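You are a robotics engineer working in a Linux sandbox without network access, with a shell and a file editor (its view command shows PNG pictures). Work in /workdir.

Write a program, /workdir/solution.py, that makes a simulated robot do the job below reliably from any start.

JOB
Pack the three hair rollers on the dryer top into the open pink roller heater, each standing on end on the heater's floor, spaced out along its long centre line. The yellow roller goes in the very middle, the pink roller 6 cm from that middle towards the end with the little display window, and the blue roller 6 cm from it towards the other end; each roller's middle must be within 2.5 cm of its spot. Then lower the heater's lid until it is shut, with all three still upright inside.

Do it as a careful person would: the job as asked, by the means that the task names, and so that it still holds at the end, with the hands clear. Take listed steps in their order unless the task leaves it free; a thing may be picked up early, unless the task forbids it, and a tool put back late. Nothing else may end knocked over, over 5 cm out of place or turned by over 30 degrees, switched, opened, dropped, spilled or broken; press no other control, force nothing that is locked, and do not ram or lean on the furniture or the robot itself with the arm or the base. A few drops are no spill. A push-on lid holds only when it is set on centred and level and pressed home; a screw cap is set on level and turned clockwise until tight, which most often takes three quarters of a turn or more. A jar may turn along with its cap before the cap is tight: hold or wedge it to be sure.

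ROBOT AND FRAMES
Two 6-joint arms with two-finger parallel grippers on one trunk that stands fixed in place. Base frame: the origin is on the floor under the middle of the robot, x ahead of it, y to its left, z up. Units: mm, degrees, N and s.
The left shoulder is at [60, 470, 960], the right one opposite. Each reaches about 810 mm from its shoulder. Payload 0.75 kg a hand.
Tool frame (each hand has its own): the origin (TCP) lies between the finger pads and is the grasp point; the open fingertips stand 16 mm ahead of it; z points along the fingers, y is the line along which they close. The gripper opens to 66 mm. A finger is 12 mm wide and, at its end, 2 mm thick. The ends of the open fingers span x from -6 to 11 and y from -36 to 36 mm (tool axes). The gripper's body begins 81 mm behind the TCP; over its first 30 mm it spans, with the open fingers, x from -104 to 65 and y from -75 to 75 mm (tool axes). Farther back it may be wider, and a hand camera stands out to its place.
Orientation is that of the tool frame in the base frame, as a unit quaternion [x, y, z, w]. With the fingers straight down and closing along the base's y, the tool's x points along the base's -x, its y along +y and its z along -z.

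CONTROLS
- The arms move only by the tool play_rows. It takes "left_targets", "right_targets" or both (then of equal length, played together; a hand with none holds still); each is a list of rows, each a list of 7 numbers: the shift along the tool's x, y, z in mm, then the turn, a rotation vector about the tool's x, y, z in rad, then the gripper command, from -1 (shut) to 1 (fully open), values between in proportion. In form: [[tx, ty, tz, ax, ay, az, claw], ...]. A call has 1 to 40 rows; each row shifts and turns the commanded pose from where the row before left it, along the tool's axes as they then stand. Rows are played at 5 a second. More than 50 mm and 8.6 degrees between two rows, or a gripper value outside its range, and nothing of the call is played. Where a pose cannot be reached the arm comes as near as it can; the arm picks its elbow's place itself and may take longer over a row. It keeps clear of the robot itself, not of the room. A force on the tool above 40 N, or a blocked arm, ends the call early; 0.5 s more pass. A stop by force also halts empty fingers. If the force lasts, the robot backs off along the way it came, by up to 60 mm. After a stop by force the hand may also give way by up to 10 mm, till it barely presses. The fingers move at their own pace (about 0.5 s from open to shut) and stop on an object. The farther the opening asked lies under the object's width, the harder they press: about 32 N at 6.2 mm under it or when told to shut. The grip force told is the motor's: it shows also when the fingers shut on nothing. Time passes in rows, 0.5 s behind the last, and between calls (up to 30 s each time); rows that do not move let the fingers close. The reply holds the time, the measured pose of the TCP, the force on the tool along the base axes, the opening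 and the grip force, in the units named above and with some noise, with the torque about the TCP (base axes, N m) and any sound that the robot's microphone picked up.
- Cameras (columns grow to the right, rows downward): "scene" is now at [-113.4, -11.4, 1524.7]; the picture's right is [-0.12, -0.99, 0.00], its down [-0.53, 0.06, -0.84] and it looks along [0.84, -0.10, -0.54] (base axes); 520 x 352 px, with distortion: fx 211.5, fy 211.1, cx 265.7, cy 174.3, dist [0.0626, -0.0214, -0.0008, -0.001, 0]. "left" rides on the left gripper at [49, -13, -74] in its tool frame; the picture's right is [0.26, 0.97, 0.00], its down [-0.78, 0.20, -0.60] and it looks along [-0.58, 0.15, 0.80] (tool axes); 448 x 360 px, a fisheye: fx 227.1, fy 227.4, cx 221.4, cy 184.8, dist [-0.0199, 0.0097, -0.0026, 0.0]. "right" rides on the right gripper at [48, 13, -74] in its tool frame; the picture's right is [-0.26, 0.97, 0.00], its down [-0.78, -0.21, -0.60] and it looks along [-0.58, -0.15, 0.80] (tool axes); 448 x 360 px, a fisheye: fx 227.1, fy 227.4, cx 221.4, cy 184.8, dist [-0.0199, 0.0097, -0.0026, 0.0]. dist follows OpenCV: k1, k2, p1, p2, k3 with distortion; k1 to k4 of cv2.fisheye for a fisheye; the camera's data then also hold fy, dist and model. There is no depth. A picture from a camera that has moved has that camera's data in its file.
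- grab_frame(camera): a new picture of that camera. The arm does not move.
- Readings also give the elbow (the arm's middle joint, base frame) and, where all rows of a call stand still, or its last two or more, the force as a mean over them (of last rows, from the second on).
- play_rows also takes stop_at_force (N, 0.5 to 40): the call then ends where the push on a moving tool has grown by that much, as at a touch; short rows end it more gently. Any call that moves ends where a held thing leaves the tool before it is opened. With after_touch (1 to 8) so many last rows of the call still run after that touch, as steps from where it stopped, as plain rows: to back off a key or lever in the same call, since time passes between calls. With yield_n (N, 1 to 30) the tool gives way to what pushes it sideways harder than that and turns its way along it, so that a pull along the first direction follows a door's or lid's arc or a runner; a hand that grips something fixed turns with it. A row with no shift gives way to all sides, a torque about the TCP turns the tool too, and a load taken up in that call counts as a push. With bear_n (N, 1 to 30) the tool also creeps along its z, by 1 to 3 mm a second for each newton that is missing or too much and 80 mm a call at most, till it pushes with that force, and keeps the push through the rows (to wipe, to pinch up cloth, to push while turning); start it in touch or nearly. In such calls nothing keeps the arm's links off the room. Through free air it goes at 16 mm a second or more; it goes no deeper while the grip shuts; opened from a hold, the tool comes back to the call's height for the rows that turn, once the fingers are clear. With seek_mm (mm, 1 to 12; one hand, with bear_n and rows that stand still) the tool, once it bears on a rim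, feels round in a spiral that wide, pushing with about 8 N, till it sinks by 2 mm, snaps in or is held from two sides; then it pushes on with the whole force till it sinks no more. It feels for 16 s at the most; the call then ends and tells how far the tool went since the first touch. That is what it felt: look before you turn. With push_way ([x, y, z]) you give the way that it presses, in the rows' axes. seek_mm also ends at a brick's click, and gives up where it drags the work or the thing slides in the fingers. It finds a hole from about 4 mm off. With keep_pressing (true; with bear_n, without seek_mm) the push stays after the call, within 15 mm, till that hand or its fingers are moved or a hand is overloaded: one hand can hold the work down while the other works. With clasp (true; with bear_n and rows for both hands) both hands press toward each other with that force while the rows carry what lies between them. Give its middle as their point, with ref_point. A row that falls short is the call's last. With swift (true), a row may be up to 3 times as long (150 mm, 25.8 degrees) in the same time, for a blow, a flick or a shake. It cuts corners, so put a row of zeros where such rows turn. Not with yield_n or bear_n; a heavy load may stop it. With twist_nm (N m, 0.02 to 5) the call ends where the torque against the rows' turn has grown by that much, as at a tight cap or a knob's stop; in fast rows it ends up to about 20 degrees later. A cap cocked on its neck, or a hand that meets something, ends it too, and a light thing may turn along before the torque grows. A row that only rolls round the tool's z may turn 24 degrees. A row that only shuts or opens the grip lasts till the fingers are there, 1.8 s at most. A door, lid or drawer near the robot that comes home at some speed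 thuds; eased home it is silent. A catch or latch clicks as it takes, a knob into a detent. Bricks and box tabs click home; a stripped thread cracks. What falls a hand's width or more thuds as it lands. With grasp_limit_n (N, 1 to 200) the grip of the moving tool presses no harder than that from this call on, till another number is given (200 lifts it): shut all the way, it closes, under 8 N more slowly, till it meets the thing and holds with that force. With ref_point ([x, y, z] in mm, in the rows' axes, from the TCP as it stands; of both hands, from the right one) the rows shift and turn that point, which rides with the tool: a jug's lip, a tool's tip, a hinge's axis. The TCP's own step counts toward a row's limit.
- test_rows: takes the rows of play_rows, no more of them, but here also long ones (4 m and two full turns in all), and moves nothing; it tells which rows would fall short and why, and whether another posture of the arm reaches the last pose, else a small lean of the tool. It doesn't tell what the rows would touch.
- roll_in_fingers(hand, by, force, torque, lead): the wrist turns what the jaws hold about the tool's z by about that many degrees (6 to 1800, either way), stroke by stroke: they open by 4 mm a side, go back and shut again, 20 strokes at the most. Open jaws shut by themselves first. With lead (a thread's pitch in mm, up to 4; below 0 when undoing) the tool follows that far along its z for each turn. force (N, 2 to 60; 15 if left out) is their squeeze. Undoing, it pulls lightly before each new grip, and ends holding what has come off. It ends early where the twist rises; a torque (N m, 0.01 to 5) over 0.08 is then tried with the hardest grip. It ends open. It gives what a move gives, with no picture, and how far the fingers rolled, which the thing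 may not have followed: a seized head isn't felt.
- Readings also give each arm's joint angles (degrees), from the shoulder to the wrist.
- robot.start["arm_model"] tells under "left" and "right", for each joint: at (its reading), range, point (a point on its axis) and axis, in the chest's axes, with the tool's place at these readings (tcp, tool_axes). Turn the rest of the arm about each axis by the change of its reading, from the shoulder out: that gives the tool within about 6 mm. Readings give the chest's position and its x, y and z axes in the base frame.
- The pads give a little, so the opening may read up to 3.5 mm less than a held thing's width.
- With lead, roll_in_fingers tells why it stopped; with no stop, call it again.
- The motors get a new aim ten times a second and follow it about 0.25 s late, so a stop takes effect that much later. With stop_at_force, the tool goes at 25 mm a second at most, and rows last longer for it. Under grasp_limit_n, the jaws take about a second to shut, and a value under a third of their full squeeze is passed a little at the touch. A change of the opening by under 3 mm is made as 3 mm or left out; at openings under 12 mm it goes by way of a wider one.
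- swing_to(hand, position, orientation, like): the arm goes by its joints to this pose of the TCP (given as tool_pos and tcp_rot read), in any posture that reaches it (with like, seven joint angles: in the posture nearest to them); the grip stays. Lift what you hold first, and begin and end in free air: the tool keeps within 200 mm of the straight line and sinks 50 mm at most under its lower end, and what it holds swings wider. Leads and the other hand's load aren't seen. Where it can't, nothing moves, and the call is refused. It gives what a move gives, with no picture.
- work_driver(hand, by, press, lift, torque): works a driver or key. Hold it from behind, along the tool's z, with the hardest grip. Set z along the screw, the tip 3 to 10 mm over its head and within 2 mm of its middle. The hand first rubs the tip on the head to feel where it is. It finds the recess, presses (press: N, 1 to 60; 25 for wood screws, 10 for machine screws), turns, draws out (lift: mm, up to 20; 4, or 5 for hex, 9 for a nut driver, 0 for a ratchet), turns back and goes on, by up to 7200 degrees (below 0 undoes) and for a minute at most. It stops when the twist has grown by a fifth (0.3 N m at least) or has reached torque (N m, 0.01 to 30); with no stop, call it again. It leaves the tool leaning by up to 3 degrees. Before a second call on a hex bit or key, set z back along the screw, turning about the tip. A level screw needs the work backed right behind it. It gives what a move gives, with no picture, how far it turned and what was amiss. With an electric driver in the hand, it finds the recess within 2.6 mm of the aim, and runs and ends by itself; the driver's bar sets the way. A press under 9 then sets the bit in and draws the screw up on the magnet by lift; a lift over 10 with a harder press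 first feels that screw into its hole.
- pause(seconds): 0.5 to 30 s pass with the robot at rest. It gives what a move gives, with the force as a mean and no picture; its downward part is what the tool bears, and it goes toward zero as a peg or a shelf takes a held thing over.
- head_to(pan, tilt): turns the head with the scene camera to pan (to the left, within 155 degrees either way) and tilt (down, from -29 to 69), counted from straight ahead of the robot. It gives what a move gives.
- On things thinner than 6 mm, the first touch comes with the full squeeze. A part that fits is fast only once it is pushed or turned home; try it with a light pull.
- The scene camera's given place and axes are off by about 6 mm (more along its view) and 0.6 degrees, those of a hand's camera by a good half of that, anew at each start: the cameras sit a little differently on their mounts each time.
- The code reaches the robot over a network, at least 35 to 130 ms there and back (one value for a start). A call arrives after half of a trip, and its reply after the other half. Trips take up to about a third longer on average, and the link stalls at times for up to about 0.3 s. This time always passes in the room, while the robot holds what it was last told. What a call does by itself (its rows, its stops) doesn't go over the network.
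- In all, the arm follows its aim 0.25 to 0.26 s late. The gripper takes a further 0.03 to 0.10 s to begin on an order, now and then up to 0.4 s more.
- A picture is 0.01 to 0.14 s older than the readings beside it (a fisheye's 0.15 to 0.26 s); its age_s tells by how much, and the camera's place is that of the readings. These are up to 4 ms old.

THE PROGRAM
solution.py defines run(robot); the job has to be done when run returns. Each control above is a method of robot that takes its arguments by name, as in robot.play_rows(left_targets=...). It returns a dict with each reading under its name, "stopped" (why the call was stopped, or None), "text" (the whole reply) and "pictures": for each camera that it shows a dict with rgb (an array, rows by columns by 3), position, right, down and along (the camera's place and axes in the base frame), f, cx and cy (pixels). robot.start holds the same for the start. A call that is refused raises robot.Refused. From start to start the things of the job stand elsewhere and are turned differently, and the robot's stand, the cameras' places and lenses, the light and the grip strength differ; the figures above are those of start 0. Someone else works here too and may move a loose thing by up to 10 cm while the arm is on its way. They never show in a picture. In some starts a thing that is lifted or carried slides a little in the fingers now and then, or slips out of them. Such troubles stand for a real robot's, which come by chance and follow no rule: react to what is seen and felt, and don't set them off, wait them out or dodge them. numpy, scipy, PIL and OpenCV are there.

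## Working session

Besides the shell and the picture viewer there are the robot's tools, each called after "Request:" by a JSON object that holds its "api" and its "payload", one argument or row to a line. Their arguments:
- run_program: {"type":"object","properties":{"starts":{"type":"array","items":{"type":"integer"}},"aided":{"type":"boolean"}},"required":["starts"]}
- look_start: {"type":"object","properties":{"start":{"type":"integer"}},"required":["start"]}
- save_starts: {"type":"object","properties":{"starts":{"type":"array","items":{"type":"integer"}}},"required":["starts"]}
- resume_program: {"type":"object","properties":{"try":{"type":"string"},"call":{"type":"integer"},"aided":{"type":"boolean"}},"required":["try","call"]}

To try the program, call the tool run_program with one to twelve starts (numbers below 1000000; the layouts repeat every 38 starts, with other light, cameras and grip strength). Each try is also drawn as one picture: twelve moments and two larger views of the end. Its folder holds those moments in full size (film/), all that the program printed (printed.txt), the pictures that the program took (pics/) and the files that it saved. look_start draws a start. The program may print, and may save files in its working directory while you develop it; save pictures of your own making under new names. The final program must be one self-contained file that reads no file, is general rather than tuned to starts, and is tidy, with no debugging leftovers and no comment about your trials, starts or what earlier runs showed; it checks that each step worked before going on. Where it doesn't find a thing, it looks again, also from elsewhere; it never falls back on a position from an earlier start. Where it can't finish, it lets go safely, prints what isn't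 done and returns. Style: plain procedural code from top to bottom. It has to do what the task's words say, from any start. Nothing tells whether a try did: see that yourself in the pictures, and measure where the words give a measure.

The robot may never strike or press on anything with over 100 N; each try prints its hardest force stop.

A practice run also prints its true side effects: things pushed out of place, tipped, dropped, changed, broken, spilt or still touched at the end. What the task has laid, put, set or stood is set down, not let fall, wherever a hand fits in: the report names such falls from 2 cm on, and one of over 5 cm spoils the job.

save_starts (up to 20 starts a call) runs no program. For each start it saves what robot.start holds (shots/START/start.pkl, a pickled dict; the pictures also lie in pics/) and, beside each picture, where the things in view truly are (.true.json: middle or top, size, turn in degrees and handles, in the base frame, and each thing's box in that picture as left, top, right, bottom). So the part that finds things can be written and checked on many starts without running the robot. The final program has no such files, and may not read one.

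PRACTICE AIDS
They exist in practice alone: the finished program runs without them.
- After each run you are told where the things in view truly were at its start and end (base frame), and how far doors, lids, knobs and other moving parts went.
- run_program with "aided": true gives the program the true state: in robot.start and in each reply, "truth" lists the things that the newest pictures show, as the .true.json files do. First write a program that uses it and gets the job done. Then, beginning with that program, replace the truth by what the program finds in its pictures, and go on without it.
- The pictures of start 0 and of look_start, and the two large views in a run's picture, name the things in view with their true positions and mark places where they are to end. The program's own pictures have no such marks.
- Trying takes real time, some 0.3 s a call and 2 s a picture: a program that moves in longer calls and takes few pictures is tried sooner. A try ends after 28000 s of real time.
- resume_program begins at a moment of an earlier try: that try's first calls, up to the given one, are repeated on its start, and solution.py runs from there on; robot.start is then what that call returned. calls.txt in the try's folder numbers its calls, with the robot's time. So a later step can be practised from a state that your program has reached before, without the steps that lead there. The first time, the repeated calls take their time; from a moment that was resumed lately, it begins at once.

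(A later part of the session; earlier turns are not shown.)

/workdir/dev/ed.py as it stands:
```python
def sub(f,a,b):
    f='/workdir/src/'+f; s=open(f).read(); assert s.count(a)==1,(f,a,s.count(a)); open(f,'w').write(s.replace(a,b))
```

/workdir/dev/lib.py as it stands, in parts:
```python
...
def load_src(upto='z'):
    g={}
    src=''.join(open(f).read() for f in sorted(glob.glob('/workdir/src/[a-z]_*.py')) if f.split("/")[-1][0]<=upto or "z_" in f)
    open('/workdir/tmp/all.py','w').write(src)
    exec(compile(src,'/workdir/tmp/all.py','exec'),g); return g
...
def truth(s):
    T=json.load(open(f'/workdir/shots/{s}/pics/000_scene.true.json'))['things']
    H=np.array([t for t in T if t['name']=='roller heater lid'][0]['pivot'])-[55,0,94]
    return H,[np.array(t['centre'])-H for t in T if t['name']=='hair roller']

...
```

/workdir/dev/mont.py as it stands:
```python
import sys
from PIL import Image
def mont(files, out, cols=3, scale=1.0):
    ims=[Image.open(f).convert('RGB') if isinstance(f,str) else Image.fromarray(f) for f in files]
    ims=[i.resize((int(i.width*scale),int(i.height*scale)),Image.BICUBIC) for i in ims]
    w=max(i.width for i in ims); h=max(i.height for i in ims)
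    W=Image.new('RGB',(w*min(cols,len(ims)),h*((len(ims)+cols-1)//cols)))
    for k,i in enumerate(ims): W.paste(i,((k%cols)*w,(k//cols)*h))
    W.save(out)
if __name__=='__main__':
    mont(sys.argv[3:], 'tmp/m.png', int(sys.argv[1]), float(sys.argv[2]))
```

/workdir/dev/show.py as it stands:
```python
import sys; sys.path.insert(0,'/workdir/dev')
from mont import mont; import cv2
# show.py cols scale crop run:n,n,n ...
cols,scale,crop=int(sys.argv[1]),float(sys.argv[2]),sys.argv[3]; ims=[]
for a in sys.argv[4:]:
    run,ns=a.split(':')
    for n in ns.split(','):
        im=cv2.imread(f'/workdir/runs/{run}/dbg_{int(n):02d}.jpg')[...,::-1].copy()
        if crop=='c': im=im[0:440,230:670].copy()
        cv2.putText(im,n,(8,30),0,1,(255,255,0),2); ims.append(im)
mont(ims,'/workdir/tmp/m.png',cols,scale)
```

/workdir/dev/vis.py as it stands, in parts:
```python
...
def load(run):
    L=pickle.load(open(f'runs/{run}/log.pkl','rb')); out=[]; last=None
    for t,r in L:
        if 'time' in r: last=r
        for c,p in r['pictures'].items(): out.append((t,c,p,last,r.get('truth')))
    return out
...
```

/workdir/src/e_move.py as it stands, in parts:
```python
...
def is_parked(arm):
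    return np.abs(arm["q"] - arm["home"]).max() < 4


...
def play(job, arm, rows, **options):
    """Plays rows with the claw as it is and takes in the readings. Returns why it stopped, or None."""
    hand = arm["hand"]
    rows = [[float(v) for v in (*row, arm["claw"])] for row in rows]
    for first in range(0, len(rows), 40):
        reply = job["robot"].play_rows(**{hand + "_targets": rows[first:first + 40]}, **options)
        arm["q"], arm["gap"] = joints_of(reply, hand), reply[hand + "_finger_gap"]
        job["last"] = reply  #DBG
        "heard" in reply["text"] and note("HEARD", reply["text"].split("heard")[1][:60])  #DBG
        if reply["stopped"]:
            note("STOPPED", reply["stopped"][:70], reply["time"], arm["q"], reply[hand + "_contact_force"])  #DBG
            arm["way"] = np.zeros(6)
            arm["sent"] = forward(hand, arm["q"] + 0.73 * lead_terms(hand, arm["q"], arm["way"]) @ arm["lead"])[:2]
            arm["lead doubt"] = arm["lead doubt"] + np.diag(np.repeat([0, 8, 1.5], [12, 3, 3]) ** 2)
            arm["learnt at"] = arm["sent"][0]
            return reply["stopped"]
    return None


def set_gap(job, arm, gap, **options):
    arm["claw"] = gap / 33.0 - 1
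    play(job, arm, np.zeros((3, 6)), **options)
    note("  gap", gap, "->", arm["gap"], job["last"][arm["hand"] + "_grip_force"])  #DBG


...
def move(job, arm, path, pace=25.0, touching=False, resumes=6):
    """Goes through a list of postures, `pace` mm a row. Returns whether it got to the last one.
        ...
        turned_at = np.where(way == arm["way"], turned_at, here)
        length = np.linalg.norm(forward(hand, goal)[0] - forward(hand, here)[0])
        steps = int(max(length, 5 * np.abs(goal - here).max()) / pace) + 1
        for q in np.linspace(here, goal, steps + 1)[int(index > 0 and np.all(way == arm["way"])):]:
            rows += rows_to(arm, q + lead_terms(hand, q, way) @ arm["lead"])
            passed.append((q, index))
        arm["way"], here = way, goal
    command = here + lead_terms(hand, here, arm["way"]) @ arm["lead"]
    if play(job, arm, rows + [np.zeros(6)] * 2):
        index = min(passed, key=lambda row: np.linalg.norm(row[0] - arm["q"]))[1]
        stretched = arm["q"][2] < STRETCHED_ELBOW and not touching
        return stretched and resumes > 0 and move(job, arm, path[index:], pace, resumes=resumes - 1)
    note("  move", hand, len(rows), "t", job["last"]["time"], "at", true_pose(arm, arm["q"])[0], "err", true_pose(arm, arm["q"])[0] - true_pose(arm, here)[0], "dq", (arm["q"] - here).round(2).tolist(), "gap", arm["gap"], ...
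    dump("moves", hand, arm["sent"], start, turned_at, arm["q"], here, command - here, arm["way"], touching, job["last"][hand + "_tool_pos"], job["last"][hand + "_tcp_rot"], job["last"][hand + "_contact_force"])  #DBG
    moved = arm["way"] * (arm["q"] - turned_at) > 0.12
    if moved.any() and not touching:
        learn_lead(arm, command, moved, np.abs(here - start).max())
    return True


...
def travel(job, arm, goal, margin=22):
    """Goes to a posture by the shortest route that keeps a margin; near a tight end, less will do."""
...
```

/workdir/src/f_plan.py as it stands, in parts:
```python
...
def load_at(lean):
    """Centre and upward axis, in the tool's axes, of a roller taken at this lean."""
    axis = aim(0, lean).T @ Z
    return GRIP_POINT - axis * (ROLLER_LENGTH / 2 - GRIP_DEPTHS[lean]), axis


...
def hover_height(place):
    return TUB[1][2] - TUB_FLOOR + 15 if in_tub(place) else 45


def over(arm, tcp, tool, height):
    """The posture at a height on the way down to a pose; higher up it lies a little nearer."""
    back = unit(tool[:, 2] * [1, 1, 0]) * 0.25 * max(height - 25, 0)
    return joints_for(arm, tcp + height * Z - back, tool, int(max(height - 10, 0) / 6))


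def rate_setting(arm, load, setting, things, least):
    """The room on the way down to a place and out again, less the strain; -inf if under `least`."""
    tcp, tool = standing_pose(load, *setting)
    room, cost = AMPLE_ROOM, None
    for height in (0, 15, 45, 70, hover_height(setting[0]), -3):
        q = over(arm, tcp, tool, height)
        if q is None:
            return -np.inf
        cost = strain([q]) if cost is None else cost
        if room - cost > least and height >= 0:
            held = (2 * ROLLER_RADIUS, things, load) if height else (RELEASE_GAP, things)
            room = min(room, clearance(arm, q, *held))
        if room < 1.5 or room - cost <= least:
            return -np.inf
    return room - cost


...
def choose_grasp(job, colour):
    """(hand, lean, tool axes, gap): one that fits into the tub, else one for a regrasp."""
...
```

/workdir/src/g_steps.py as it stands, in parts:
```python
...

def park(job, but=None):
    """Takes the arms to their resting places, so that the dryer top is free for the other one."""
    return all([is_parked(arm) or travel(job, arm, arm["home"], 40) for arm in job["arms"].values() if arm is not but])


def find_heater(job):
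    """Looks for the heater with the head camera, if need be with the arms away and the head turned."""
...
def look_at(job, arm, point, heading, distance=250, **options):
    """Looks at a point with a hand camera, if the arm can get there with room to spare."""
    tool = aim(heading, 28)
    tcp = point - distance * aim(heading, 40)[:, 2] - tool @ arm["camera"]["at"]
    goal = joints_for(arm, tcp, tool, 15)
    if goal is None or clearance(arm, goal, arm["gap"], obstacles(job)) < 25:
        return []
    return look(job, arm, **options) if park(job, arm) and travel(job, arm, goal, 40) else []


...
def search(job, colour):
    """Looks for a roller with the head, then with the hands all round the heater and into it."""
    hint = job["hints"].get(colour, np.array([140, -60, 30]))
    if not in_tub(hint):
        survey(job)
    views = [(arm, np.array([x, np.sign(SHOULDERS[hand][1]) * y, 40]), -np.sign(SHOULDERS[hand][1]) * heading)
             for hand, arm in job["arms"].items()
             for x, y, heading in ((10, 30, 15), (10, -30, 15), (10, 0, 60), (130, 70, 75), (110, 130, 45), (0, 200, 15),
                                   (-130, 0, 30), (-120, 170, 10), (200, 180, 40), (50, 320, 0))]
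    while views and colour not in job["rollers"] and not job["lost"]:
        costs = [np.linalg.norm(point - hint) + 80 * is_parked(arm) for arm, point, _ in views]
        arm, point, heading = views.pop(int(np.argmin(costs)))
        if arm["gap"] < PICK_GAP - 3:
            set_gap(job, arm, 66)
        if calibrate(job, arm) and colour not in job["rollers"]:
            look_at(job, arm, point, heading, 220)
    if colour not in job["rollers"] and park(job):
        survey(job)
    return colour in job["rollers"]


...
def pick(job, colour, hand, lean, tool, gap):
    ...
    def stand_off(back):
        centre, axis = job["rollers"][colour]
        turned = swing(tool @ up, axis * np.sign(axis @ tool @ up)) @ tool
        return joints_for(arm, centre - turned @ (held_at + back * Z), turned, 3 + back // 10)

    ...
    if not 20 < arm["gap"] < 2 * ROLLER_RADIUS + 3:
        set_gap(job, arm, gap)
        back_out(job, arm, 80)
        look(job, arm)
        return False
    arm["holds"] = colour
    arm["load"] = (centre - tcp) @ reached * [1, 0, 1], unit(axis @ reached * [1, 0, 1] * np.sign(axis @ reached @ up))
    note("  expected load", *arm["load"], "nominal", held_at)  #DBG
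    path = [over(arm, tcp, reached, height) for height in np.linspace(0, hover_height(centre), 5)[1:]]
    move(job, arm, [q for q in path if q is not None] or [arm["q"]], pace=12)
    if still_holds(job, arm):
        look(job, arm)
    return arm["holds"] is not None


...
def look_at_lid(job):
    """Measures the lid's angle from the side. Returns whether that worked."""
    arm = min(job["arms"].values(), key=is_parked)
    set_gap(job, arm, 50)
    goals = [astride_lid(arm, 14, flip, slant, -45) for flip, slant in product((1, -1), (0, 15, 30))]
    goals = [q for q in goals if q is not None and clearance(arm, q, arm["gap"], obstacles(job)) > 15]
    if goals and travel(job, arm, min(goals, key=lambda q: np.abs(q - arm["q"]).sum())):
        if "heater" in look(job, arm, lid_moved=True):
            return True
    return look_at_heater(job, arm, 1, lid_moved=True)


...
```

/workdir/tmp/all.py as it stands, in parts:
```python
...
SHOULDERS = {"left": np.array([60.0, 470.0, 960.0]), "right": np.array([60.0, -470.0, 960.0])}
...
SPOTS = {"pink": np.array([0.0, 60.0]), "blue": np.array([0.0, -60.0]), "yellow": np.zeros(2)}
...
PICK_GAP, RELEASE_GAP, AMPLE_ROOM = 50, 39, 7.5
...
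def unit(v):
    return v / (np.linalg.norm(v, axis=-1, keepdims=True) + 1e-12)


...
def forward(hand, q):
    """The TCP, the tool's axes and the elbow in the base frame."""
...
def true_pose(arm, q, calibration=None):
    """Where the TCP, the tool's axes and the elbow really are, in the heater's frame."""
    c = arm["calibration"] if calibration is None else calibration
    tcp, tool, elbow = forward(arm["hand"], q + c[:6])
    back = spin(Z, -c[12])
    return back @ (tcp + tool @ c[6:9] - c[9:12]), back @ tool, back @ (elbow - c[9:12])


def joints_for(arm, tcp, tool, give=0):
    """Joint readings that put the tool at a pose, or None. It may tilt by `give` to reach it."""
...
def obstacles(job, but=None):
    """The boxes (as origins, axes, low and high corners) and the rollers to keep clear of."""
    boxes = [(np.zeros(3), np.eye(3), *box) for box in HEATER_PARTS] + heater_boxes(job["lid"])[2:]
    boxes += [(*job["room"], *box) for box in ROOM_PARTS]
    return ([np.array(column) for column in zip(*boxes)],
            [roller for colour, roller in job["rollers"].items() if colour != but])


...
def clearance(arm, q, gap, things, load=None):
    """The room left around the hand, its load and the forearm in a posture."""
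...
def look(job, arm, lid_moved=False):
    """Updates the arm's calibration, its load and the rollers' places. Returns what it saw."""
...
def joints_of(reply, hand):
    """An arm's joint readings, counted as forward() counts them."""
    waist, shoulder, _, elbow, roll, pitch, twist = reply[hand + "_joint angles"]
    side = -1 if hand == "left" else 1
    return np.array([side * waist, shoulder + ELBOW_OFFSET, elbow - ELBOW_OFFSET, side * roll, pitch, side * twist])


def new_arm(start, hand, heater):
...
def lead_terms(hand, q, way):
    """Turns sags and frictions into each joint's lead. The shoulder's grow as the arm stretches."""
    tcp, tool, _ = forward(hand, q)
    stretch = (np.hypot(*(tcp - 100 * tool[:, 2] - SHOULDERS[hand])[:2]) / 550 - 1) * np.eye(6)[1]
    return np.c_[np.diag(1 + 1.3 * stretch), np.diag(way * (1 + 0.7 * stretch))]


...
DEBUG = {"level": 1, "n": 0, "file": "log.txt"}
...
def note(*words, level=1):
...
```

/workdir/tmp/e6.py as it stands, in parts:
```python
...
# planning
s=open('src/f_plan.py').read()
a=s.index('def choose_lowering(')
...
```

View /workdir/runs/020_start63/film.png

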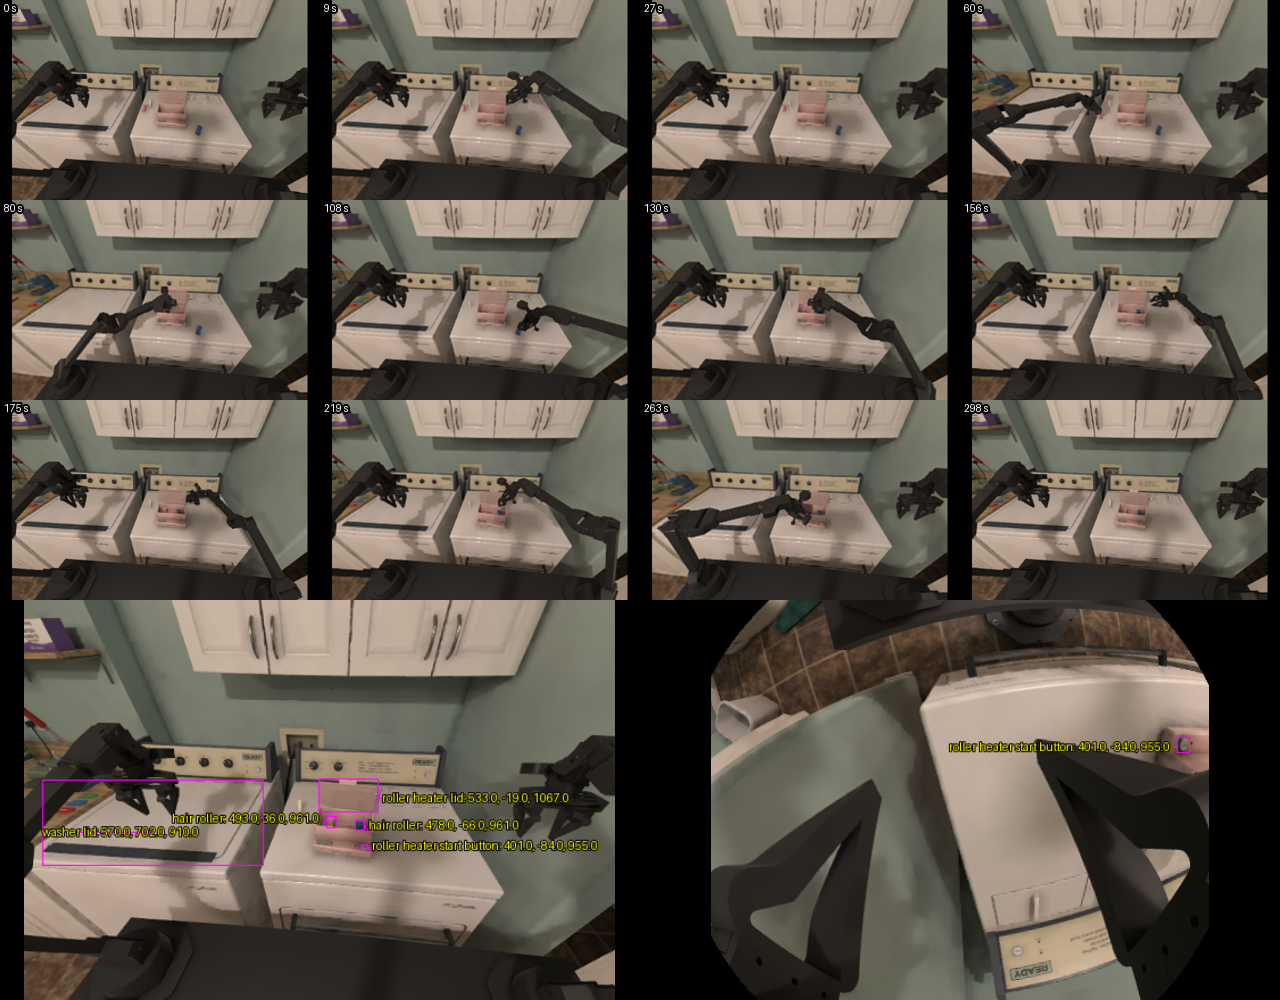

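```bash
cd /workdir && sed -n 128,185p runs/020_start63/log.txt | cut -c1-230; python3 dev/show.py 3 0.55 - 020_start63:20,21,22,23,25,38
```

```text
  (dbg 19)
plan yellow fits r25:4 r30:3 r35:4 r40:4 grasps r55:-2 r60:-0 r65:1 r70:1 r75:2
PICK yellow right 75 [-0.2  0.9 -0.3] 41 [ 89.9 -80.   29.6]
  gap 41 -> 42.2 0.1
  travel 1 vias, demand (22, 2, 0.15)
  move right 34 t 155.6 at [ 107.1 -159.4   71.2] err [ 0.5 -0.6 -1.6] dq [-0.0, 0.04, -0.24, -0.71, -0.09, 0.46] gap 42.2 F [-5.6, -0.5, 4.0]
  look right  52/89 shift [-0.6 -0.6 -2.4] cal [ -0.9   0.2  -0.1   2.9   2.6   3.6  -0.4   0.5   0.4 482.4  -6.3 911.9  -0.1]
  saw yellow [ 89.5 -78.4  30. ]  +-5.3 
  (dbg 20)
  move right 10 t 159.0 at [  98.3 -113.    62.5] err [ 1.6 -1.3  1.8] dq [-0.13, 0.11, -0.75, -0.34, 0.09, 0.39] gap 42.2 F [-14.0, -5.4, 2.2]
  move right 2 t 160.5 at [  96.3 -111.5   57.6] err [-0.5  0.3 -3.2] dq [0.06, -0.01, 0.52, -0.13, -0.22, -0.08] gap 42.2 F [7.8, 1.0, 3.7]
  move right 2 t 161.9 at [  96.1 -111.4   59.4] err [-0.5  0.4 -1.2] dq [0.06, -0.01, 0.2, -0.08, -0.06, -0.2] gap 42.2 F [6.1, 0.7, -7.8]
  look right  36/74 shift [-0. -0. -0.] cal [ -0.9   0.2  -0.1   2.8   2.5   3.6  -0.5   0.5   0.5 482.5  -6.2 911.8  -0. ]
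  saw yellow [ 89.7 -78.9  30.7]  +-3.4 
  (dbg 21)
  move right 6 t 164.6 at [ 91.6 -81.7  48.1] err [ 1.3  0.4 -5. ] dq [0.01, 0.66, -0.38, 0.01, -0.2, -0.04] gap 42.2 F [13.6, 4.0, 1.5]
  move right 2 t 166.0 at [ 90.9 -81.9  53.2] err [0.5 0.2 0.1] dq [0.02, -0.03, -0.05, -0.11, -0.16, -0.09] gap 42.2 F [1.6, 0.9, -7.6]
  gap 0 -> 29.6 19.2
  expected load [20.9  0.   8.9] [-1.  -0.  -0.3] nominal [20.9  0.   8.9]
STOPPED stopped in row 8 (right hand): the held thing left the tool; the comma 170.0 [ 19.6  69.2  21.7  72.   80.8 -93.3] [15.1, 4.8, 2.6]
  move right 2 t 171.4 at [ 92.  -86.9  98.8] err [ 0.1 -0.1  0.6] dq [-0.01, 0.37, -0.83, -0.06, 0.34, 0.24] gap 0.0 F [35.1, 12.9, -0.6]
scene [500.2  -3.3 911.1  -0.7] 185 194
  saw blue [ -6.2 -51.3  45.8]  +-22.8 (kept)
  saw pink [10.9 52.2 46.1]  +-22.9 (kept)
  gap 66 -> 65.6 0.0
  travel 0 vias, demand (40, 2, 0.15)
  move right 16 t 182.1 at [  74.5 -184.3  166.3] err [ 0.2 -0.1  0.7] dq [-0.13, 0.32, -0.7, 0.3, 0.66, 0.08] gap 66.0 F [25.3, 12.5, 9.1]
  look right  11/26 shift [0.4 0.1 0.5] cal [ -1.    0.2  -0.2   2.8   2.5   3.7  -0.5   0.5   0.5 482.5  -6.2 911.8  -0.1]
  saw blue [-11.8 -54.6  46.5]  +-13.3 (kept)
  saw pink [ 2.8 45.4 48.2]  +-12.0 (kept)
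  (dbg 22)
  travel 1 vias, demand (40, 2, 0.15)
  move right 15 t 187.7 at [-48.6 -59.1 165. ] err [-0.6 -0.  -0.6] dq [-0.04, -0.05, 0.14, 0.27, -0.03, 0.09] gap 66.0 F [-2.4, -2.8, 1.5]
  look right  41/144 shift [ 0.6  1.7 -1.5] cal [ -0.9   0.4  -0.2   3.    2.3   3.7  -0.8   0.9   0.7 482.6  -6.  912.1  -0.1]
  look right JOLT 102/123 shift [9.7 2.  0.6] cal [ -0.9   0.2  -0.1   2.8   2.5   3.5  -0.6   0.5   0.4 476.7 -10.6 911.5  -3.9]
  saw blue [ -0.7 -51.2  45.9]  +-7.2 
  saw pink [ 6.4 51.3 48. ]  +-10.3 (kept)
  (dbg 23)
  travel 0 vias, demand (40, 2, 0.15)
  move right 12 t 192.1 at [-10.4 -60.3 166.9] err [0.1 1.3 1.3] dq [0.11, -0.15, 0.15, -0.06, -0.53, -0.09] gap 66.0 F [-3.8, -2.4, 1.2]
  look right  87/134 shift [ 1.2 -0.8  0.7] cal [ -1.    0.2  -0.2   2.7   2.5   3.4  -0.3   0.4   0.4 475.9 -10.6 911.3  -4. ]
  saw blue [ -1.  -50.9  46.2]  +-6.2 
  saw pink [ 4.9 45.8 50.4]  +-10.4 (kept)
  (dbg 24)
  travel 2 vias, demand (40, 2, 0.15)
  move right 16 t 198.5 at [ 159.7 -231.4  167. ] err [ 0.  -0.6  1.3] dq [-0.02, 0.24, -0.74, -0.11, 0.61, -0.01] gap 66.0 F [-13.8, -4.2, -4.6]
  look right  6/27 shift [0.2 0.  0.1] cal [ -1.    0.2  -0.2   2.7   2.5   3.5  -0.4   0.4   0.4 476.  -10.6 911.3  -4. ]
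  saw yellow [ 83.7 -30.5  14.8] LYING [-0.4  0.9  0. ] +-8.0 
  (dbg 25)
plan yellow fits r25:4 r30:3 r35:4 r40:4 grasps
scene [491.5  -8.4 912.2  -4.8] 169 195
  saw blue [ -6.4 -52.3  45.8]  +-22.5 (kept)
  saw pink [ 9.9 52.3 46.1]  +-22.8 (kept)
  travel 2 vias, demand (40, 2, 0.15)
  move right 27 t 212.6 at [-48.5 -59.6 164.9] err [-0.5 -0.6 -0.8] dq [0.1, -0.25, 0.6, -0.26, -0.35, 0.21] gap 66.0 F [-10.8, -18.2, -10.2]
  look right  123/153 shift [-13.3  -0.7  -1. ] cal [ -1.    0.2  -0.2   3.1   2.8   3.4  -0.2   0.3   0.3 475.4 -12.6 911.3  -4.2]
  saw blue [  0.4 -50.9  45.3]  +-8.4 (kept)
  (dbg 26)
```

View /workdir/tmp/m.png

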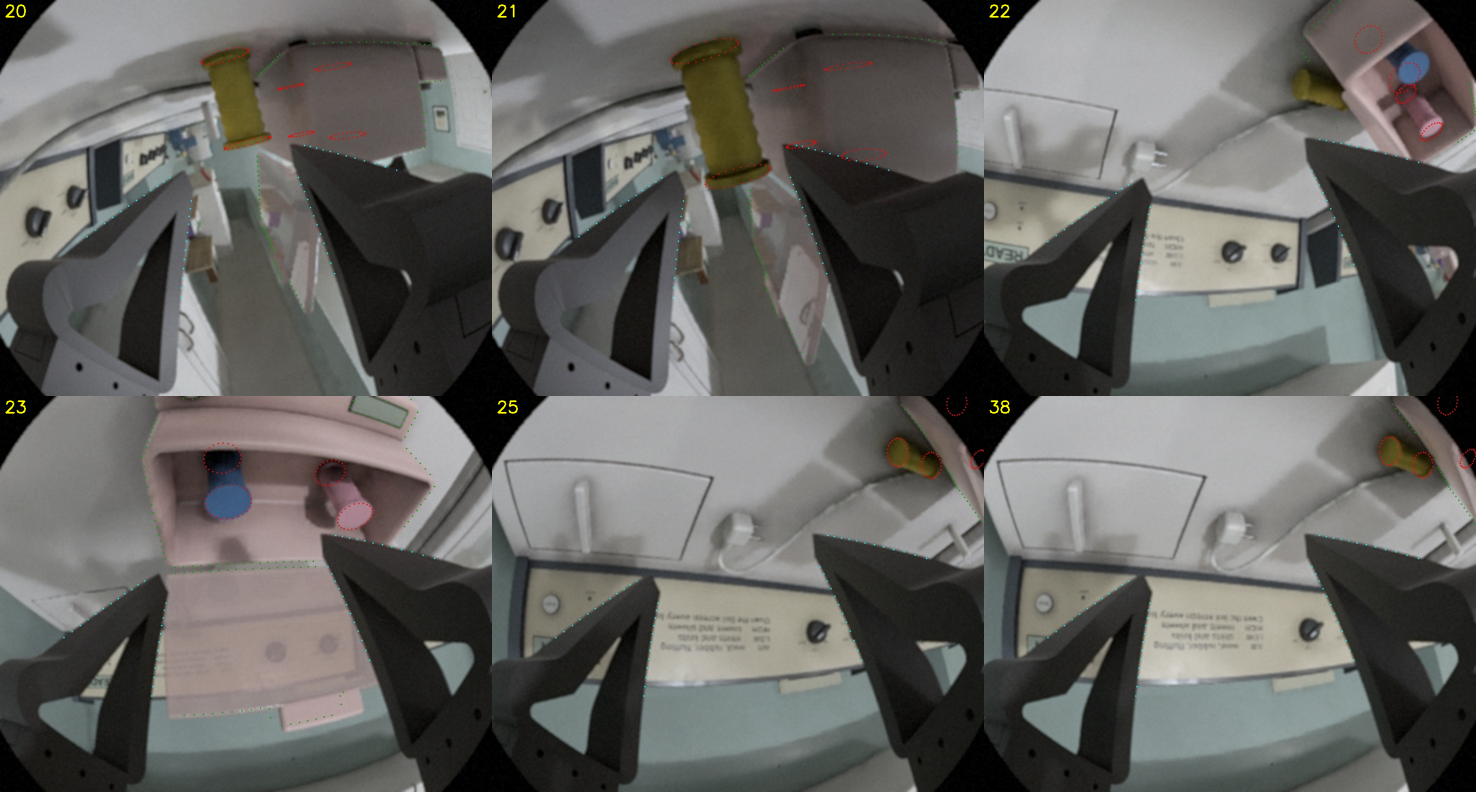

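```bash
cd /workdir && for r in runs/01[2356]_* runs/020_*; do echo "$(basename $r) slips:$(grep -c 'left the tool' $r/log.txt) loadch:$(grep -c 'LOAD CH' $r/log.txt) picks: $(grep '^PICK' $r/log.txt | sed -E 's/PICK (.)[a-z]* (.)[a-z]* ([0-9]+) \[[^]]*\] ([0-9]+) \[ *([-0-9]+)[.0-9]* +([-0-9]+)[.0-9]*.*/\1\2\3(\5,\6)/' | tr '\n' ' ')"; done
```

```text
012_start1 slips:0 loadch:0 picks: pr30(-117,194) pr30(-90,135) br25(-108,-199) yr65(165,-72) yr65(151,-76) yr25(24,-166) 
012_start20 slips:0 loadch:0 picks: pr25(-128,163) br25(16,-175) yr40(181,-67) yr40(180,-67) yr40(181,-66) yr40(180,-67) yr40(181,-66) yr35(182,-65) yr35(181,-65) yr35(181,-65) yr40(180,-66) yr40(180,-67) yr40(180,-67) yr40(181,-66) yr45(178,-66) yr45(181,-65) yr45(180,-66) yr45(181,-66) yr40(180,-67) yr45(181,-65) yr40(180,-66) 
012_start7 slips:0 loadch:0 picks: pl25(-119,208) br20(82,-172) yr45(164,-121) yl30(-139,-170) yl30(-139,-170) yl30(-139,-170) yl30(-139,-170) yl30(-139,-170) yl30(-139,-170) yl30(-139,-170) yl30(-139,-170) yl30(-139,-170) yl30(-139,-170) yl30(-139,-170) yl30(-139,-170) yl30(-139,-170) yl30(-139,-170) yl30(-139,-170) yl30(-139,-170) yl30(-139,-170) yl30(-139,-170) yl30(-139,-170) yl30(-139,-170) yl30(-139,-170) yl30(-139,-170) yl30(-139,-170) yl30(-139,-170) yl30(-139,-170) yl30(-139,-170) yl30(-139,-170) yl30(-139,-170) yl30(-139,-170) yl30(-139,-170) yl30(-139,-170) yl30(-139,-170) yl30(-139,-170) yl30(-139,-170) 
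012_start9 slips:0 loadch:0 picks: pl25(-61,149) pl25(30,180) br40(41,-162) bl35(-141,-171) yr70(191,-45) yr70(168,-61) yr70(168,-62) yr75(179,-33) yr70(167,-62) yr70(168,-61) 
013_start20 slips:0 loadch:0 picks: pr25(-128,163) br25(16,-175) yr45(176,-73) yr25(24,-167) 
013_start7 slips:0 loadch:0 picks: pl25(-119,208) pl25(-136,152) br30(80,-172) yr55(169,-120) yl25(-140,173) 
013_start9 slips:0 loadch:0 picks: pl25(-61,149) br40(40,-162) yr70(162,-64) yr70(162,-64) yr70(163,-69) yr65(159,-84) yr70(166,-64) yr55(148,-117) yr70(168,-60) yl25(-138,174) 
015_start0 slips:0 loadch:0 picks: pr35(-119,214) br25(-125,-186) yr70(154,-72) yr25(26,-168) 
015_start10 slips:0 loadch:0 picks: pl25(15,129) pl30(84,154) br75(115,-90) bl30(-139,-84) yr40(147,-161) yl20(-142,-82) 
015_start23 slips:0 loadch:0 picks: pl35(109,104) br20(38,-179) bl40(-83,-166) yr40(137,-141) yl40(-84,-168) 
015_start3 slips:0 loadch:0 picks: pl25(17,169) br20(-96,-194) bl35(-143,-168) yr65(107,-97) yl25(-142,-84) 
015_start32 slips:0 loadch:0 picks: pr30(-94,159) br25(-90,-199) 
015_start47 slips:0 loadch:0 picks: pl25(-61,149) br40(41,-164) yr70(166,-66) yl30(-144,-86) 
016_start40 slips:0 loadch:0 picks: pl20(-21,228) pr30(-83,168) br25(14,-191) yr30(93,-125) 
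016_start42 slips:0 loadch:1 picks: pr45(-107,219) pr35(-84,170) br25(-77,-186) yr25(41,-142) 
016_start43 slips:0 loadch:0 picks: pl30(-8,141) pr30(-85,168) br25(-129,-173) yr75(91,-72) yr75(89,-69) yr25(25,-166) 
016_start44 slips:0 loadch:0 picks: pl25(35,133) br20(-58,-138) bl35(-142,-167) yr70(164,-67) yl25(-143,-86) 
016_start46 slips:0 loadch:0 picks: pl25(-133,126) br20(-34,-186) bl40(-83,-168) yr35(99,-144) 
016_start49 slips:0 loadch:2 picks: pl25(-19,133) bl35(-91,-149) yr25(81,-166) yl40(-82,-166) 
016_start50 slips:0 loadch:0 picks: pl25(35,180) bl35(-117,-160) yr50(106,-115) yr40(109,-129) yl40(-86,-166) 
016_start51 slips:0 loadch:0 picks: pr30(-152,145) br25(-10,-155) yr25(74,-168) 
016_start53 slips:0 loadch:0 picks: pr30(-157,214) br25(-62,-147) yr30(118,-133) 
016_start54 slips:0 loadch:0 picks: pl25(-137,135) bl40(-82,-166) bl40(-131,-202) br30(-150,-215) bl35(-144,-166) yr25(47,-168) yl25(-143,-84) 
016_start55 slips:0 loadch:0 picks: pl35(-3,204) pr30(-86,170) br25(-33,-137) yr25(115,-197) 
016_start70 slips:0 loadch:1 picks: pr30(-94,159) br25(-90,-199) yr75(107,-50) yr25(26,-168) 
020_start56 slips:0 loadch:0 picks: pr35(-71,172) pr30(-157,217) br25(-75,-149) yr25(5,-211) 
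020_start57 slips:0 loadch:0 picks: pl25(41,136) br30(-90,-197) bl35(-143,-167) bl30(-141,-101) yr60(111,-100) yl30(-143,-86) 
020_start59 slips:0 loadch:0 picks: pl30(-116,139) br25(-79,-173) yr70(98,-96) yr25(25,-166) 
020_start60 slips:0 loadch:0 picks: pl25(7,172) pl25(17,188) pl25(41,223) br35(68,-155) yr70(195,-133) yl25(-142,-86) 
020_start62 slips:0 loadch:0 picks: pl25(-144,124) br30(-3,-144) bl35(-142,-165) yr55(137,-109) yl30(-142,-86) yl30(-130,1) 
020_start63 slips:1 loadch:0 picks: pl30(55,223) pl30(-27,226) br25(-130,-181) yr75(89,-80) 
020_start64 slips:0 loadch:0 picks: pl25(-34,156) br40(51,-196) yr35(161,-189) yl35(-142,-167) 
020_start65 slips:0 loadch:1 picks: pl25(43,199) br30(69,-177) yr70(165,-69) yl25(-141,-89) 
020_start66 slips:0 loadch:0 picks: pl25(-11,147) br30(-54,-205) bl30(-143,-166) yr50(181,-128) yl40(-83,-173) 
020_start67 slips:0 loadch:0 picks: pl35(51,226) pl35(52,169) br30(-85,-148) yr30(162,-155) 
020_start68 slips:0 loadch:0 picks: pl25(-36,154) pl25(-118,170) bl35(-128,-164) yr40(66,-146) yl35(-142,-80) 
020_start69 slips:0 loadch:0 picks: pl25(-17,202) bl35(-118,-165) yr35(77,-203) yl35(-142,-168) 
```

```bash
cd /workdir && grep -n "" runs/020_start63/calls.txt | sed -n 60,78p | cut -c1-200; cat dev/probe.py; cat dev/p22.py; cat dev/t25.py; cat dev/lib.py
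```

```text
60:60 159.0 s play_rows
61:61 160.5 s play_rows
62:62 161.9 s play_rows
63:63 162.0 s grab_frame
64:64 164.6 s play_rows
65:65 166.0 s play_rows
66:66 167.6 s play_rows
67:67 170.0 s play_rows
68:68 171.4 s play_rows
69:69 175.0 s pause
70:70 175.1 s grab_frame
71:71 177.5 s play_rows
72:72 182.1 s play_rows
73:73 182.2 s grab_frame
74:74 187.7 s play_rows
75:75 187.8 s grab_frame
76:76 192.1 s play_rows
77:77 192.2 s grab_frame
78:78 198.5 s play_rows
import glob,sys
fs=sorted(glob.glob('/workdir/src/[a-z]_*.py'))
src=''.join(open(f).read() for f in fs)+'\n\n'+open(sys.argv[1]).read()
open('/workdir/solution.py','w').write(src); compile(src,'solution.py','exec')
def run(robot):
    job = {"robot": robot, "arms": {}, "rollers": {}, "vague": {}, "hints": {}, "lid": 0,
           "room": (np.zeros(3), np.eye(3)), "lost": True}
    survey(job)
    for hand in SHOULDERS:
        arm = job["arms"][hand] = new_arm(dict(robot.start, **robot.grab_frame(camera=hand)), hand, job["heater"])
        arm["lead doubt"] = arm["lead doubt"] + np.diag(np.repeat([0, 8, 1.5], [12, 3, 3]) ** 2)
        set_gap(job, arm, 66)
    calibrate(job, job["arms"]["right" if job["heater"][1] < 0 else "left"])
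    print("under lid", confirm_under_lid(job), job["rollers"])
    print("open", open_lid(job), job["lid"])
    print("shut", pack_and_shut(job), job["rollers"])
    finish(job)
import sys,time; sys.path.insert(0,'dev')
from lib import *; g=load_src('f'); globals().update(g)
DEBUG.update(file=None,dir='tmp/',level=0)
lying=sys.argv[1]=='l'
for s in map(int,sys.argv[2:]):
    d=pickle.load(open(f'shots/{s}/start.pkl','rb')); H,Rs=truth(s)
    job={'arms':{h:new_arm(d,h,np.r_[H,0]) for h in SHOULDERS},'rollers':{},'vague':{},'lid':100,'room':(np.zeros(3),np.eye(3))}
    used=np.array([r for k in range(38) if np.abs(truth(k)[0]-H).max()<5 for r in truth(k)[1]])
    print('stand',H)
    for x in range(240,-181,-30):
        row=''
        for y in range(240,-301,-30):
            c=np.array([x,y,30.])
            mark='*' if np.abs(used[:,:2]-c[:2]).max(1).min()<=15 else ' '
            if obstacle_distance(c[None]+10*Z,obstacles(job))[0]<24 or not on_dryer(c): row+='   #'; continue
            if lying:
                row+='%3d'%sum(bool(grasps(job,'yellow',(np.array([x,y,16.]),spin(Z,a)@X),product(SHOULDERS,(20,40,55,65,75)),10)) for a in (0,45,90,135))+mark
            else:
                o=grasps(job,'yellow',(c,Z),product(SHOULDERS,(20,40,55,65,75)),6)
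                row+=('%3.0f'%max(v[0] for v in o.values()) if o else '  .')+mark
        print('%4d'%x,row)
import glob, pickle, json, numpy as np
def load_src(upto='z'):
    g={}
    src=''.join(open(f).read() for f in sorted(glob.glob('/workdir/src/[a-z]_*.py')) if f.split("/")[-1][0]<=upto or "z_" in f)
    open('/workdir/tmp/all.py','w').write(src)
    exec(compile(src,'/workdir/tmp/all.py','exec'),g); return g
np.set_printoptions(precision=1,suppress=True,linewidth=200)
def truth(s):
    T=json.load(open(f'/workdir/shots/{s}/pics/000_scene.true.json'))['things']
    H=np.array([t for t in T if t['name']=='roller heater lid'][0]['pivot'])-[55,0,94]
    return H,[np.array(t['centre'])-H for t in T if t['name']=='hair roller']

def stream(path):
    out=[]
    with open(path,'rb') as f:
        while True:
            try: out.append(pickle.load(f))
            except EOFError: return out
```

```bash
cd /workdir && export OMP_NUM_THREADS=1 && grep -rn "left the tool" runs/020_start63/*.txt | cut -c1-300 | head -3; grep -n "set_gap" src/*.py | cut -c1-140; cat > dev/t32.py <<'E'
# clearance along the lift of tight picks
import sys; sys.path.insert(0,'dev')
from lib import *; g=load_src('f'); globals().update(g)
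DEBUG.update(file=None,dir='tmp/',level=0)
for s,c in ((25,(89,-80)),(5,(91,-72)),(32,(107,-50)),(21,(98,-96)),(3,(107,-97)),(10,(115,-90)),(23,(109,104)),(27,(165,-69))):
    d=pickle.load(open(f'shots/{s}/start.pkl','rb')); H,Rs=truth(s)
    job={'arms':{h:new_arm(d,h,np.r_[H,0]) for h in SHOULDERS},'rollers':{'yellow':(np.r_[c,30.],Z)},'vague':{},'lid':100,'room':(np.zeros(3),np.eye(3))}
    hand,lean,tool,gap=choose_grasp(job,'yellow'); arm=job['arms'][hand]; tcp=np.r_[c,30.]-tool@load_at(lean)[0]; th=obstacles(job,'yellow')
    qs=[over(arm,tcp,tool,h) for h in (0,11,22,34,45)]
    q2=[joints_for(arm,tcp-b*tool[:,2]+min(b,15)*Z,tool,b//10) for b in (10,20,35,50,80)]
    print(s,c,hand,lean,gap,'up',[None if q is None else round(clearance(arm,q,30,th),1) for q in qs],'back',[None if q is None else round(clearance(arm,q,30,th,load_at(lean)),1) for q in q2])
E
python3 dev/t32.py
```

```text
runs/020_start63/log.txt:147:STOPPED stopped in row 8 (right hand): the held thing left the tool; the comma 170.0 [ 19.6  69.2  21.7  72.   80.8 -93.3] [15.1, 4.8, 2.6]
src/e_move.py:68:def set_gap(job, arm, gap, **options):
src/g_steps.py:92:            set_gap(job, arm, 66)
src/g_steps.py:127:    set_gap(job, arm, gap)
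src/g_steps.py:144:    set_gap(job, arm, 0, grasp_limit_n=GRIP_FORCE)
src/g_steps.py:146:        set_gap(job, arm, gap)
src/g_steps.py:193:    set_gap(job, arm, RELEASE_GAP)
src/g_steps.py:251:    set_gap(job, arm, 50)
src/g_steps.py:266:    set_gap(job, arm, 36)
src/g_steps.py:275:        set_gap(job, arm, LID_GAP)
src/g_steps.py:287:    set_gap(job, arm, 0)
25 (89, -80) right 75 37 up [np.float64(5.1), np.float64(5.1), np.float64(2.3), np.float64(0.8), np.float64(0.2)] back [np.float64(9.3), np.float64(13.5), np.float64(19.8), np.float64(27.9), np.float64(35.7)]
5 (91, -72) right 75 37 up [np.float64(2.6), np.float64(2.6), np.float64(-0.7), np.float64(-1.5), np.float64(-1.9)] back [np.float64(6.6), np.float64(9.2), np.float64(16.1), np.float64(23.0), np.float64(35.7)]
32 (107, -50) right 75 37 up [np.float64(3.7), np.float64(-0.3), np.float64(-1.2), np.float64(-1.7), np.float64(-1.7)] back [np.float64(0.1), np.float64(1.4), np.float64(7.9), np.float64(14.6), np.float64(28.0)]
21 (98, -96) right 70 50 up [np.float64(14.2), np.float64(18.4), np.float64(15.3), np.float64(14.5), np.float64(14.2)] back [np.float64(13.4), np.float64(21.8), np.float64(27.0), np.float64(32.1), np.float64(42.4)]
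3 (107, -97) right 70 50 up [np.float64(14.2), np.float64(21.5), np.float64(19.1), np.float64(18.6), np.float64(18.5)] back [np.float64(13.4), np.float64(21.8), np.float64(27.0), np.float64(32.1), np.float64(42.4)]
10 (115, -90) right 70 50 up [np.float64(14.2), np.float64(20.9), np.float64(19.4), np.float64(18.9), np.float64(18.9)] back [np.float64(13.4), np.float64(21.8), np.float64(27.0), np.float64(32.1), np.float64(42.4)]
23 (109, 104) left 40 50 up [np.float64(6.9), np.float64(10.3), np.float64(9.2), np.float64(10.4), np.float64(12.1)] back [np.float64(12.0), np.float64(16.6), np.float64(26.9), np.float64(18.4), np.float64(8.3)]
27 (165, -69) right 70 50 up [np.float64(12.7), np.float64(11.0), np.float64(9.4), np.float64(9.2), np.float64(10.7)] back [np.float64(13.4), np.float64(21.8), np.float64(27.0), np.float64(32.1), np.float64(42.4)]
```

```bash
cd /workdir && export OMP_NUM_THREADS=1 && cp -r src tmp/src_020 && python3 - <<'E'
import sys; sys.path.insert(0,'dev')
from ed import sub
sub('e_move.py','''            arm["way"] = np.zeros(6)
            arm["sent"] = forward''','''            if "left the tool" in reply["stopped"]:
                arm["gap"] = 0
            arm["way"] = np.zeros(6)
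            arm["sent"] = forward''')
sub('e_move.py','''    if play(job, arm, rows + [np.zeros(6)] * 2):
''','''    stopped = play(job, arm, rows + [np.zeros(6)] * 2)
    if stopped:
''')
sub('e_move.py','''STRETCHED_ELBOW and not touching
''','''STRETCHED_ELBOW and not touching and "left the tool" not in stopped
''')
s=open('src/e_move.py').read()
s+='''

def approach(job, arm, goal, gap, margin=22):
    """Brings an empty hand to a posture and an opening. The fingers are only spread once they are there."""
    if gap < arm["gap"] - 3:
        set_gap(job, arm, gap)
    arrived = park(job, arm) and travel(job, arm, goal, margin)
    if arrived and abs(gap - arm["gap"]) > 2:
        set_gap(job, arm, gap)
    return arrived


def park(job, but=None):
    """Takes the arms to their resting places, so that the dryer top is free for the other one."""
    return all([is_parked(arm) or travel(job, arm, arm["home"], 40) for arm in job["arms"].values() if arm is not but])
'''
open('src/e_move.py','w').write(s)
sub('g_steps.py','''def park(job, but=None):
    """Takes the arms to their resting places, so that the dryer top is free for the other one."""
    return all([is_parked(arm) or travel(job, arm, arm["home"], 40) for arm in job["arms"].values() if arm is not but])


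''','')
sub('g_steps.py','''    goal = joints_for(arm, tcp, tool, 15)
    if goal is None or clearance(arm, goal, arm["gap"], obstacles(job)) < 25:
        return []
    return look(job, arm, **options) if park(job, arm) and travel(job, arm, goal, 40) else []
''','''    goal, gap = joints_for(arm, tcp, tool, 15), max(arm["gap"], PICK_GAP)
    if goal is None or clearance(arm, goal, gap, obstacles(job)) < 25:
        return []
    return look(job, arm, **options) if approach(job, arm, goal, gap, 40) else []
''')
sub('g_steps.py','''        if arm["gap"] < PICK_GAP - 3:
            set_gap(job, arm, 66)
''','')
sub('g_steps.py','''    set_gap(job, arm, gap)
    if stand_off(80) is None or not (park(job, arm) and travel(job, arm, stand_off(80))):
''','''    if stand_off(80) is None or not approach(job, arm, stand_off(80), gap):
''')
sub('g_steps.py','''    path = [over(arm, tcp, reached, height) for height in np.linspace(0, hover_height(centre), 5)[1:]]
    move(job, arm, [q for q in path if q is not None] or [arm["q"]], pace=12)
''','''    move(job, arm, choose_lift(job, arm, hover_height(centre)), pace=12)
''')
sub('g_steps.py','''    set_gap(job, arm, 50)
    goals = [astride''','''    goals = [astride''')
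sub('g_steps.py','''clearance(arm, q, arm["gap"], obstacles(job)) > 15]
    if goals and travel(job, arm, min(goals, key=lambda q: np.abs(q - arm["q"]).sum())):
''','''clearance(arm, q, PICK_GAP, obstacles(job)) > 15]
    if goals and approach(job, arm, min(goals, key=lambda q: np.abs(q - arm["q"]).sum()), PICK_GAP):
''')
sub('g_steps.py','''    set_gap(job, arm, 36)
    if not (park(job, arm) and travel(job, arm, plan[1][0])):
''','''    if not approach(job, arm, plan[1][0], 36):
''')
sub('g_steps.py','''    set_gap(job, arm, 0)
    return park(job, arm) and travel(job, arm, path[0]) and move''','''    return approach(job, arm, path[0], 0) and move''')
sub('f_plan.py','''def rate_setting(''','''def choose_lift(job, arm, height):
    """Postures that lift the load by a height: straight up, or drawing back where that leaves more room."""
    (tcp, tool, _), things, best = true_pose(arm, arm["q"]), obstacles(job), (-np.inf, [arm["q"]])
    for slope in (0, 0.5, 1, 2):
        back = slope * unit(tool[:, 2] * [1, 1, 0])
        path = [over(arm, tcp - (rise - 4) * back, tool, rise) for rise in np.linspace(0, height, 6)[1:]]
        path = [q for q in path if q is not None]
        room = sum(min(clearance(arm, q, arm["gap"], things, arm["load"]), AMPLE_ROOM) for q in path)
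        if path and room > best[0] + 1:
            best = room, path
    return best[1]


def rate_setting(''')
E
python3 dev/build.py; cat dev/t22.py; grep -h "gap" runs/020_start5[67]/log.txt | grep -v move | awk '{print $2,$4}' | tr '\n' ';'
```

```text
1623 lines
# kinematic mock of the whole run
import sys,time; sys.path.insert(0,'dev')
from lib import *; g=load_src('z'); globals().update(g)
DEBUG.update(file=None,dir='tmp/',level=-1)
real_survey=g['survey']; real_travel=g['travel']; real_pick=g['pick']; real_sd=g['set_down']
class Fake:
    class Refused(Exception): pass
    def grab_frame(s,camera): return s.start
    def pause(s,seconds): pass
    def head_to(s,**k): pass
S={}
def m_survey(job):
    if 'heater' not in job:
        real_survey(job); job['heater']=np.r_[S['H'],0]
        T={}
        for r in S['Rs']:
            k=[c for c,k in job['rollers'].items() if np.linalg.norm(r-k[0])<35]
            T[k[0] if k else 'pink' if r[1]>50 else 'blue' if r[0]<100 else 'yellow']=(r*1.,Z)
        if 'yellow' not in T: T['yellow']=(np.array([160,-60,30.]),Z)
        if 'blue' not in T: T['blue']=(np.array([120,-120,30.]),Z)
        if 'pink' not in T: T['pink']=(np.array([110,120,30.]),Z)
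        S['T']=T
    job['lost']=False
    return True
def m_move(job,arm,path,pace=25.,touching=False):
    S['elbow']=min([S['elbow']]+[q[2] for q in path]); arm['q']=path[-1]
    S['len']+=1; S['path']=path
    return True
def m_gap(job,arm,gap,**o):
    tcp,tool,_=true_pose(arm,arm['q'])
    near=[c for c,r in S['T'].items() if np.linalg.norm(r[0]-tcp)<40]
    if gap==0 and near: arm['gap']=30; del S['T'][near[0]]; return
    if arm['holds']:
        S['T'][arm['holds']]=(tcp+tool@arm['load'][0]+2*Z,Z)
    arm['gap']=gap
    if gap==LID_GAP: S['lid']=8
    if gap==0 and S['lid']<20: S['lid']=0
def m_look(job,arm,lid_moved=False):
    v=placed(arm['camera'],*true_pose(arm,arm['q'])[:2]); seen=['heater']; S['looks']+=1
    if lid_moved: job['lid']=S['lid']
    for c,r in S['T'].items():
        top=r[0]+22*Z; px=project(v,top[None])[0]
        if 20<px[0]<430 and 20<px[1]<340 and all(ray_hits(v['at'],(top-v['at'])[None],b)[0]>1 for b in screens(job,False)):
            job['rollers'][c]=r; job['vague'][c]=5; seen.append(c)
    return seen
def m_travel(job,arm,goal,margin=22):
    a=true_pose(arm,arm['q'])[0]; st=arm['q']; ok=real_travel(job,arm,goal,margin)
    if ok:
        P=[st]+list(S['path']); c=[clearance(arm,q,arm['gap'],obstacles(job),arm['load']) for a_,b_ in zip(P,P[1:]) for q in np.linspace(a_,b_,15)]
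        far=[v for v,q in zip(c,[q for a_,b_ in zip(P,P[1:]) for q in np.linspace(a_,b_,15)]) if min(np.linalg.norm(true_pose(arm,q)[0]-true_pose(arm,e)[0]) for e in (st,goal))>60]
        if far and min(far)<14: S['out'].append('[c%.0f]'%min(far))
    if not ok: S['out'].append(f"NOROUTE {arm['hand']} {a} {true_pose(arm,goal)[0]}")
    return ok
def m_pick(job,colour,hand,lean,tool,gap):
    r=job['rollers'][colour][0]; ok=real_pick(job,colour,hand,lean,tool,gap)
    S['out'].append(f"{colour[0]}:{hand[0]}{lean}{'n' if gap<45 else ''}{'' if ok else ' FAIL'}"); return ok
def m_sd(job,arm,place,heading,tilt):
    ok=real_sd(job,arm,place,heading,tilt); S['out'].append(f">({place[0]:.0f},{place[1]:.0f})e{S['elbow']:.0f}{'' if ok else '?'}"); S['elbow']=999; return ok
g.update(survey=m_survey,move=m_move,set_gap=m_gap,look=m_look,travel=m_travel,pick=m_pick,set_down=m_sd,print=lambda *w:S['out'].append(' '.join(w)[:22]))
for s in map(int,sys.argv[1:]):
    rb=Fake(); rb.start=pickle.load(open(f'shots/{s}/start.pkl','rb')); H,Rs=truth(s)
    S.update(H=H,Rs=Rs,out=[],elbow=999,lid=100,looks=0,len=0); t0=time.process_time()
    g['run'](rb)
    print(s,' '.join(S['out'])[:600],'lid e%.0f'%S['elbow'],S['looks'],'looks','%.0fs'%(time.process_time()-t0),flush=True)
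50 50.2;50 50.2;0 30.4;39 38.8;50 49.8;0 30.8;39 38.8;50 49.8;0 29.6;39 38.8;66 65.7;36 35.7;13 12.5;50 49.8;0 0.0;50 49.8;50 49.9;0 30.4;39 39.1;50 49.9;0 29.9;39 38.9;50 50.2;50 50.2;0 30.7;39 38.6;50 49.9;0 29.3;39 39.4;50 49.6;0 30.7;39 39.4;66 66.1;36 36.5;13 13.0;50 49.9;0 0.0;50 49.9;
```

```bash
cd /workdir && cat > dev/p23.py <<'E'
# practice probe: lets each roller go once at a random moment of its carry
_run, _play = run, play
DROP = {}

def play(job, arm, rows, **options):
    colour = arm["holds"]
    moving = [k for k, row in enumerate(rows) if np.abs(row).max() > 0]
    if colour in DROP and moving:
        if DROP[colour] < len(moving):
            k, hand = DROP.pop(colour), arm["hand"]
            tilt = np.r_[0, 0, 0, 0.12, 0, 0] * (true_pose(arm, arm["q"])[0][2] > 150)
            part = [[float(v) for v in (*row, -1 if i <= k else 0.15)] for i, row in enumerate(rows[:k + 3])]
            job["robot"].play_rows(**{hand + "_targets": part[:40]})
            reply = job["robot"].play_rows(**{hand + "_targets": [[0, 0, 0, 0, 0, 0, -1]] * 2})
            arm["q"], arm["gap"] = joints_of(reply, hand), reply[hand + "_finger_gap"]
            note("DROPPED", colour, true_pose(arm, arm["q"])[0], arm["gap"])
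            print("DROPPED", colour, true_pose(arm, arm["q"])[0])
            arm["way"] = np.zeros(6)
            arm["sent"] = forward(hand, arm["q"] + 0.73 * lead_terms(hand, arm["q"], arm["way"]) @ arm["lead"])[:2]
            arm["lead doubt"] = arm["lead doubt"] + np.diag(np.repeat([0, 8, 1.5], [12, 3, 3]) ** 2)
            arm["learnt at"] = arm["sent"][0]
            return "left the tool"
        DROP[colour] -= len(moving)
    return _play(job, arm, rows, **options)

def run(robot):
    rng = np.random.default_rng(int(robot.start["pictures"]["scene"]["rgb"].sum()))
    DROP.update({c: int(rng.integers(5, 34)) for c in SPOTS})
    _run(robot)
E
python3 dev/probe.py dev/p23.py
```

```text
(no output)
```

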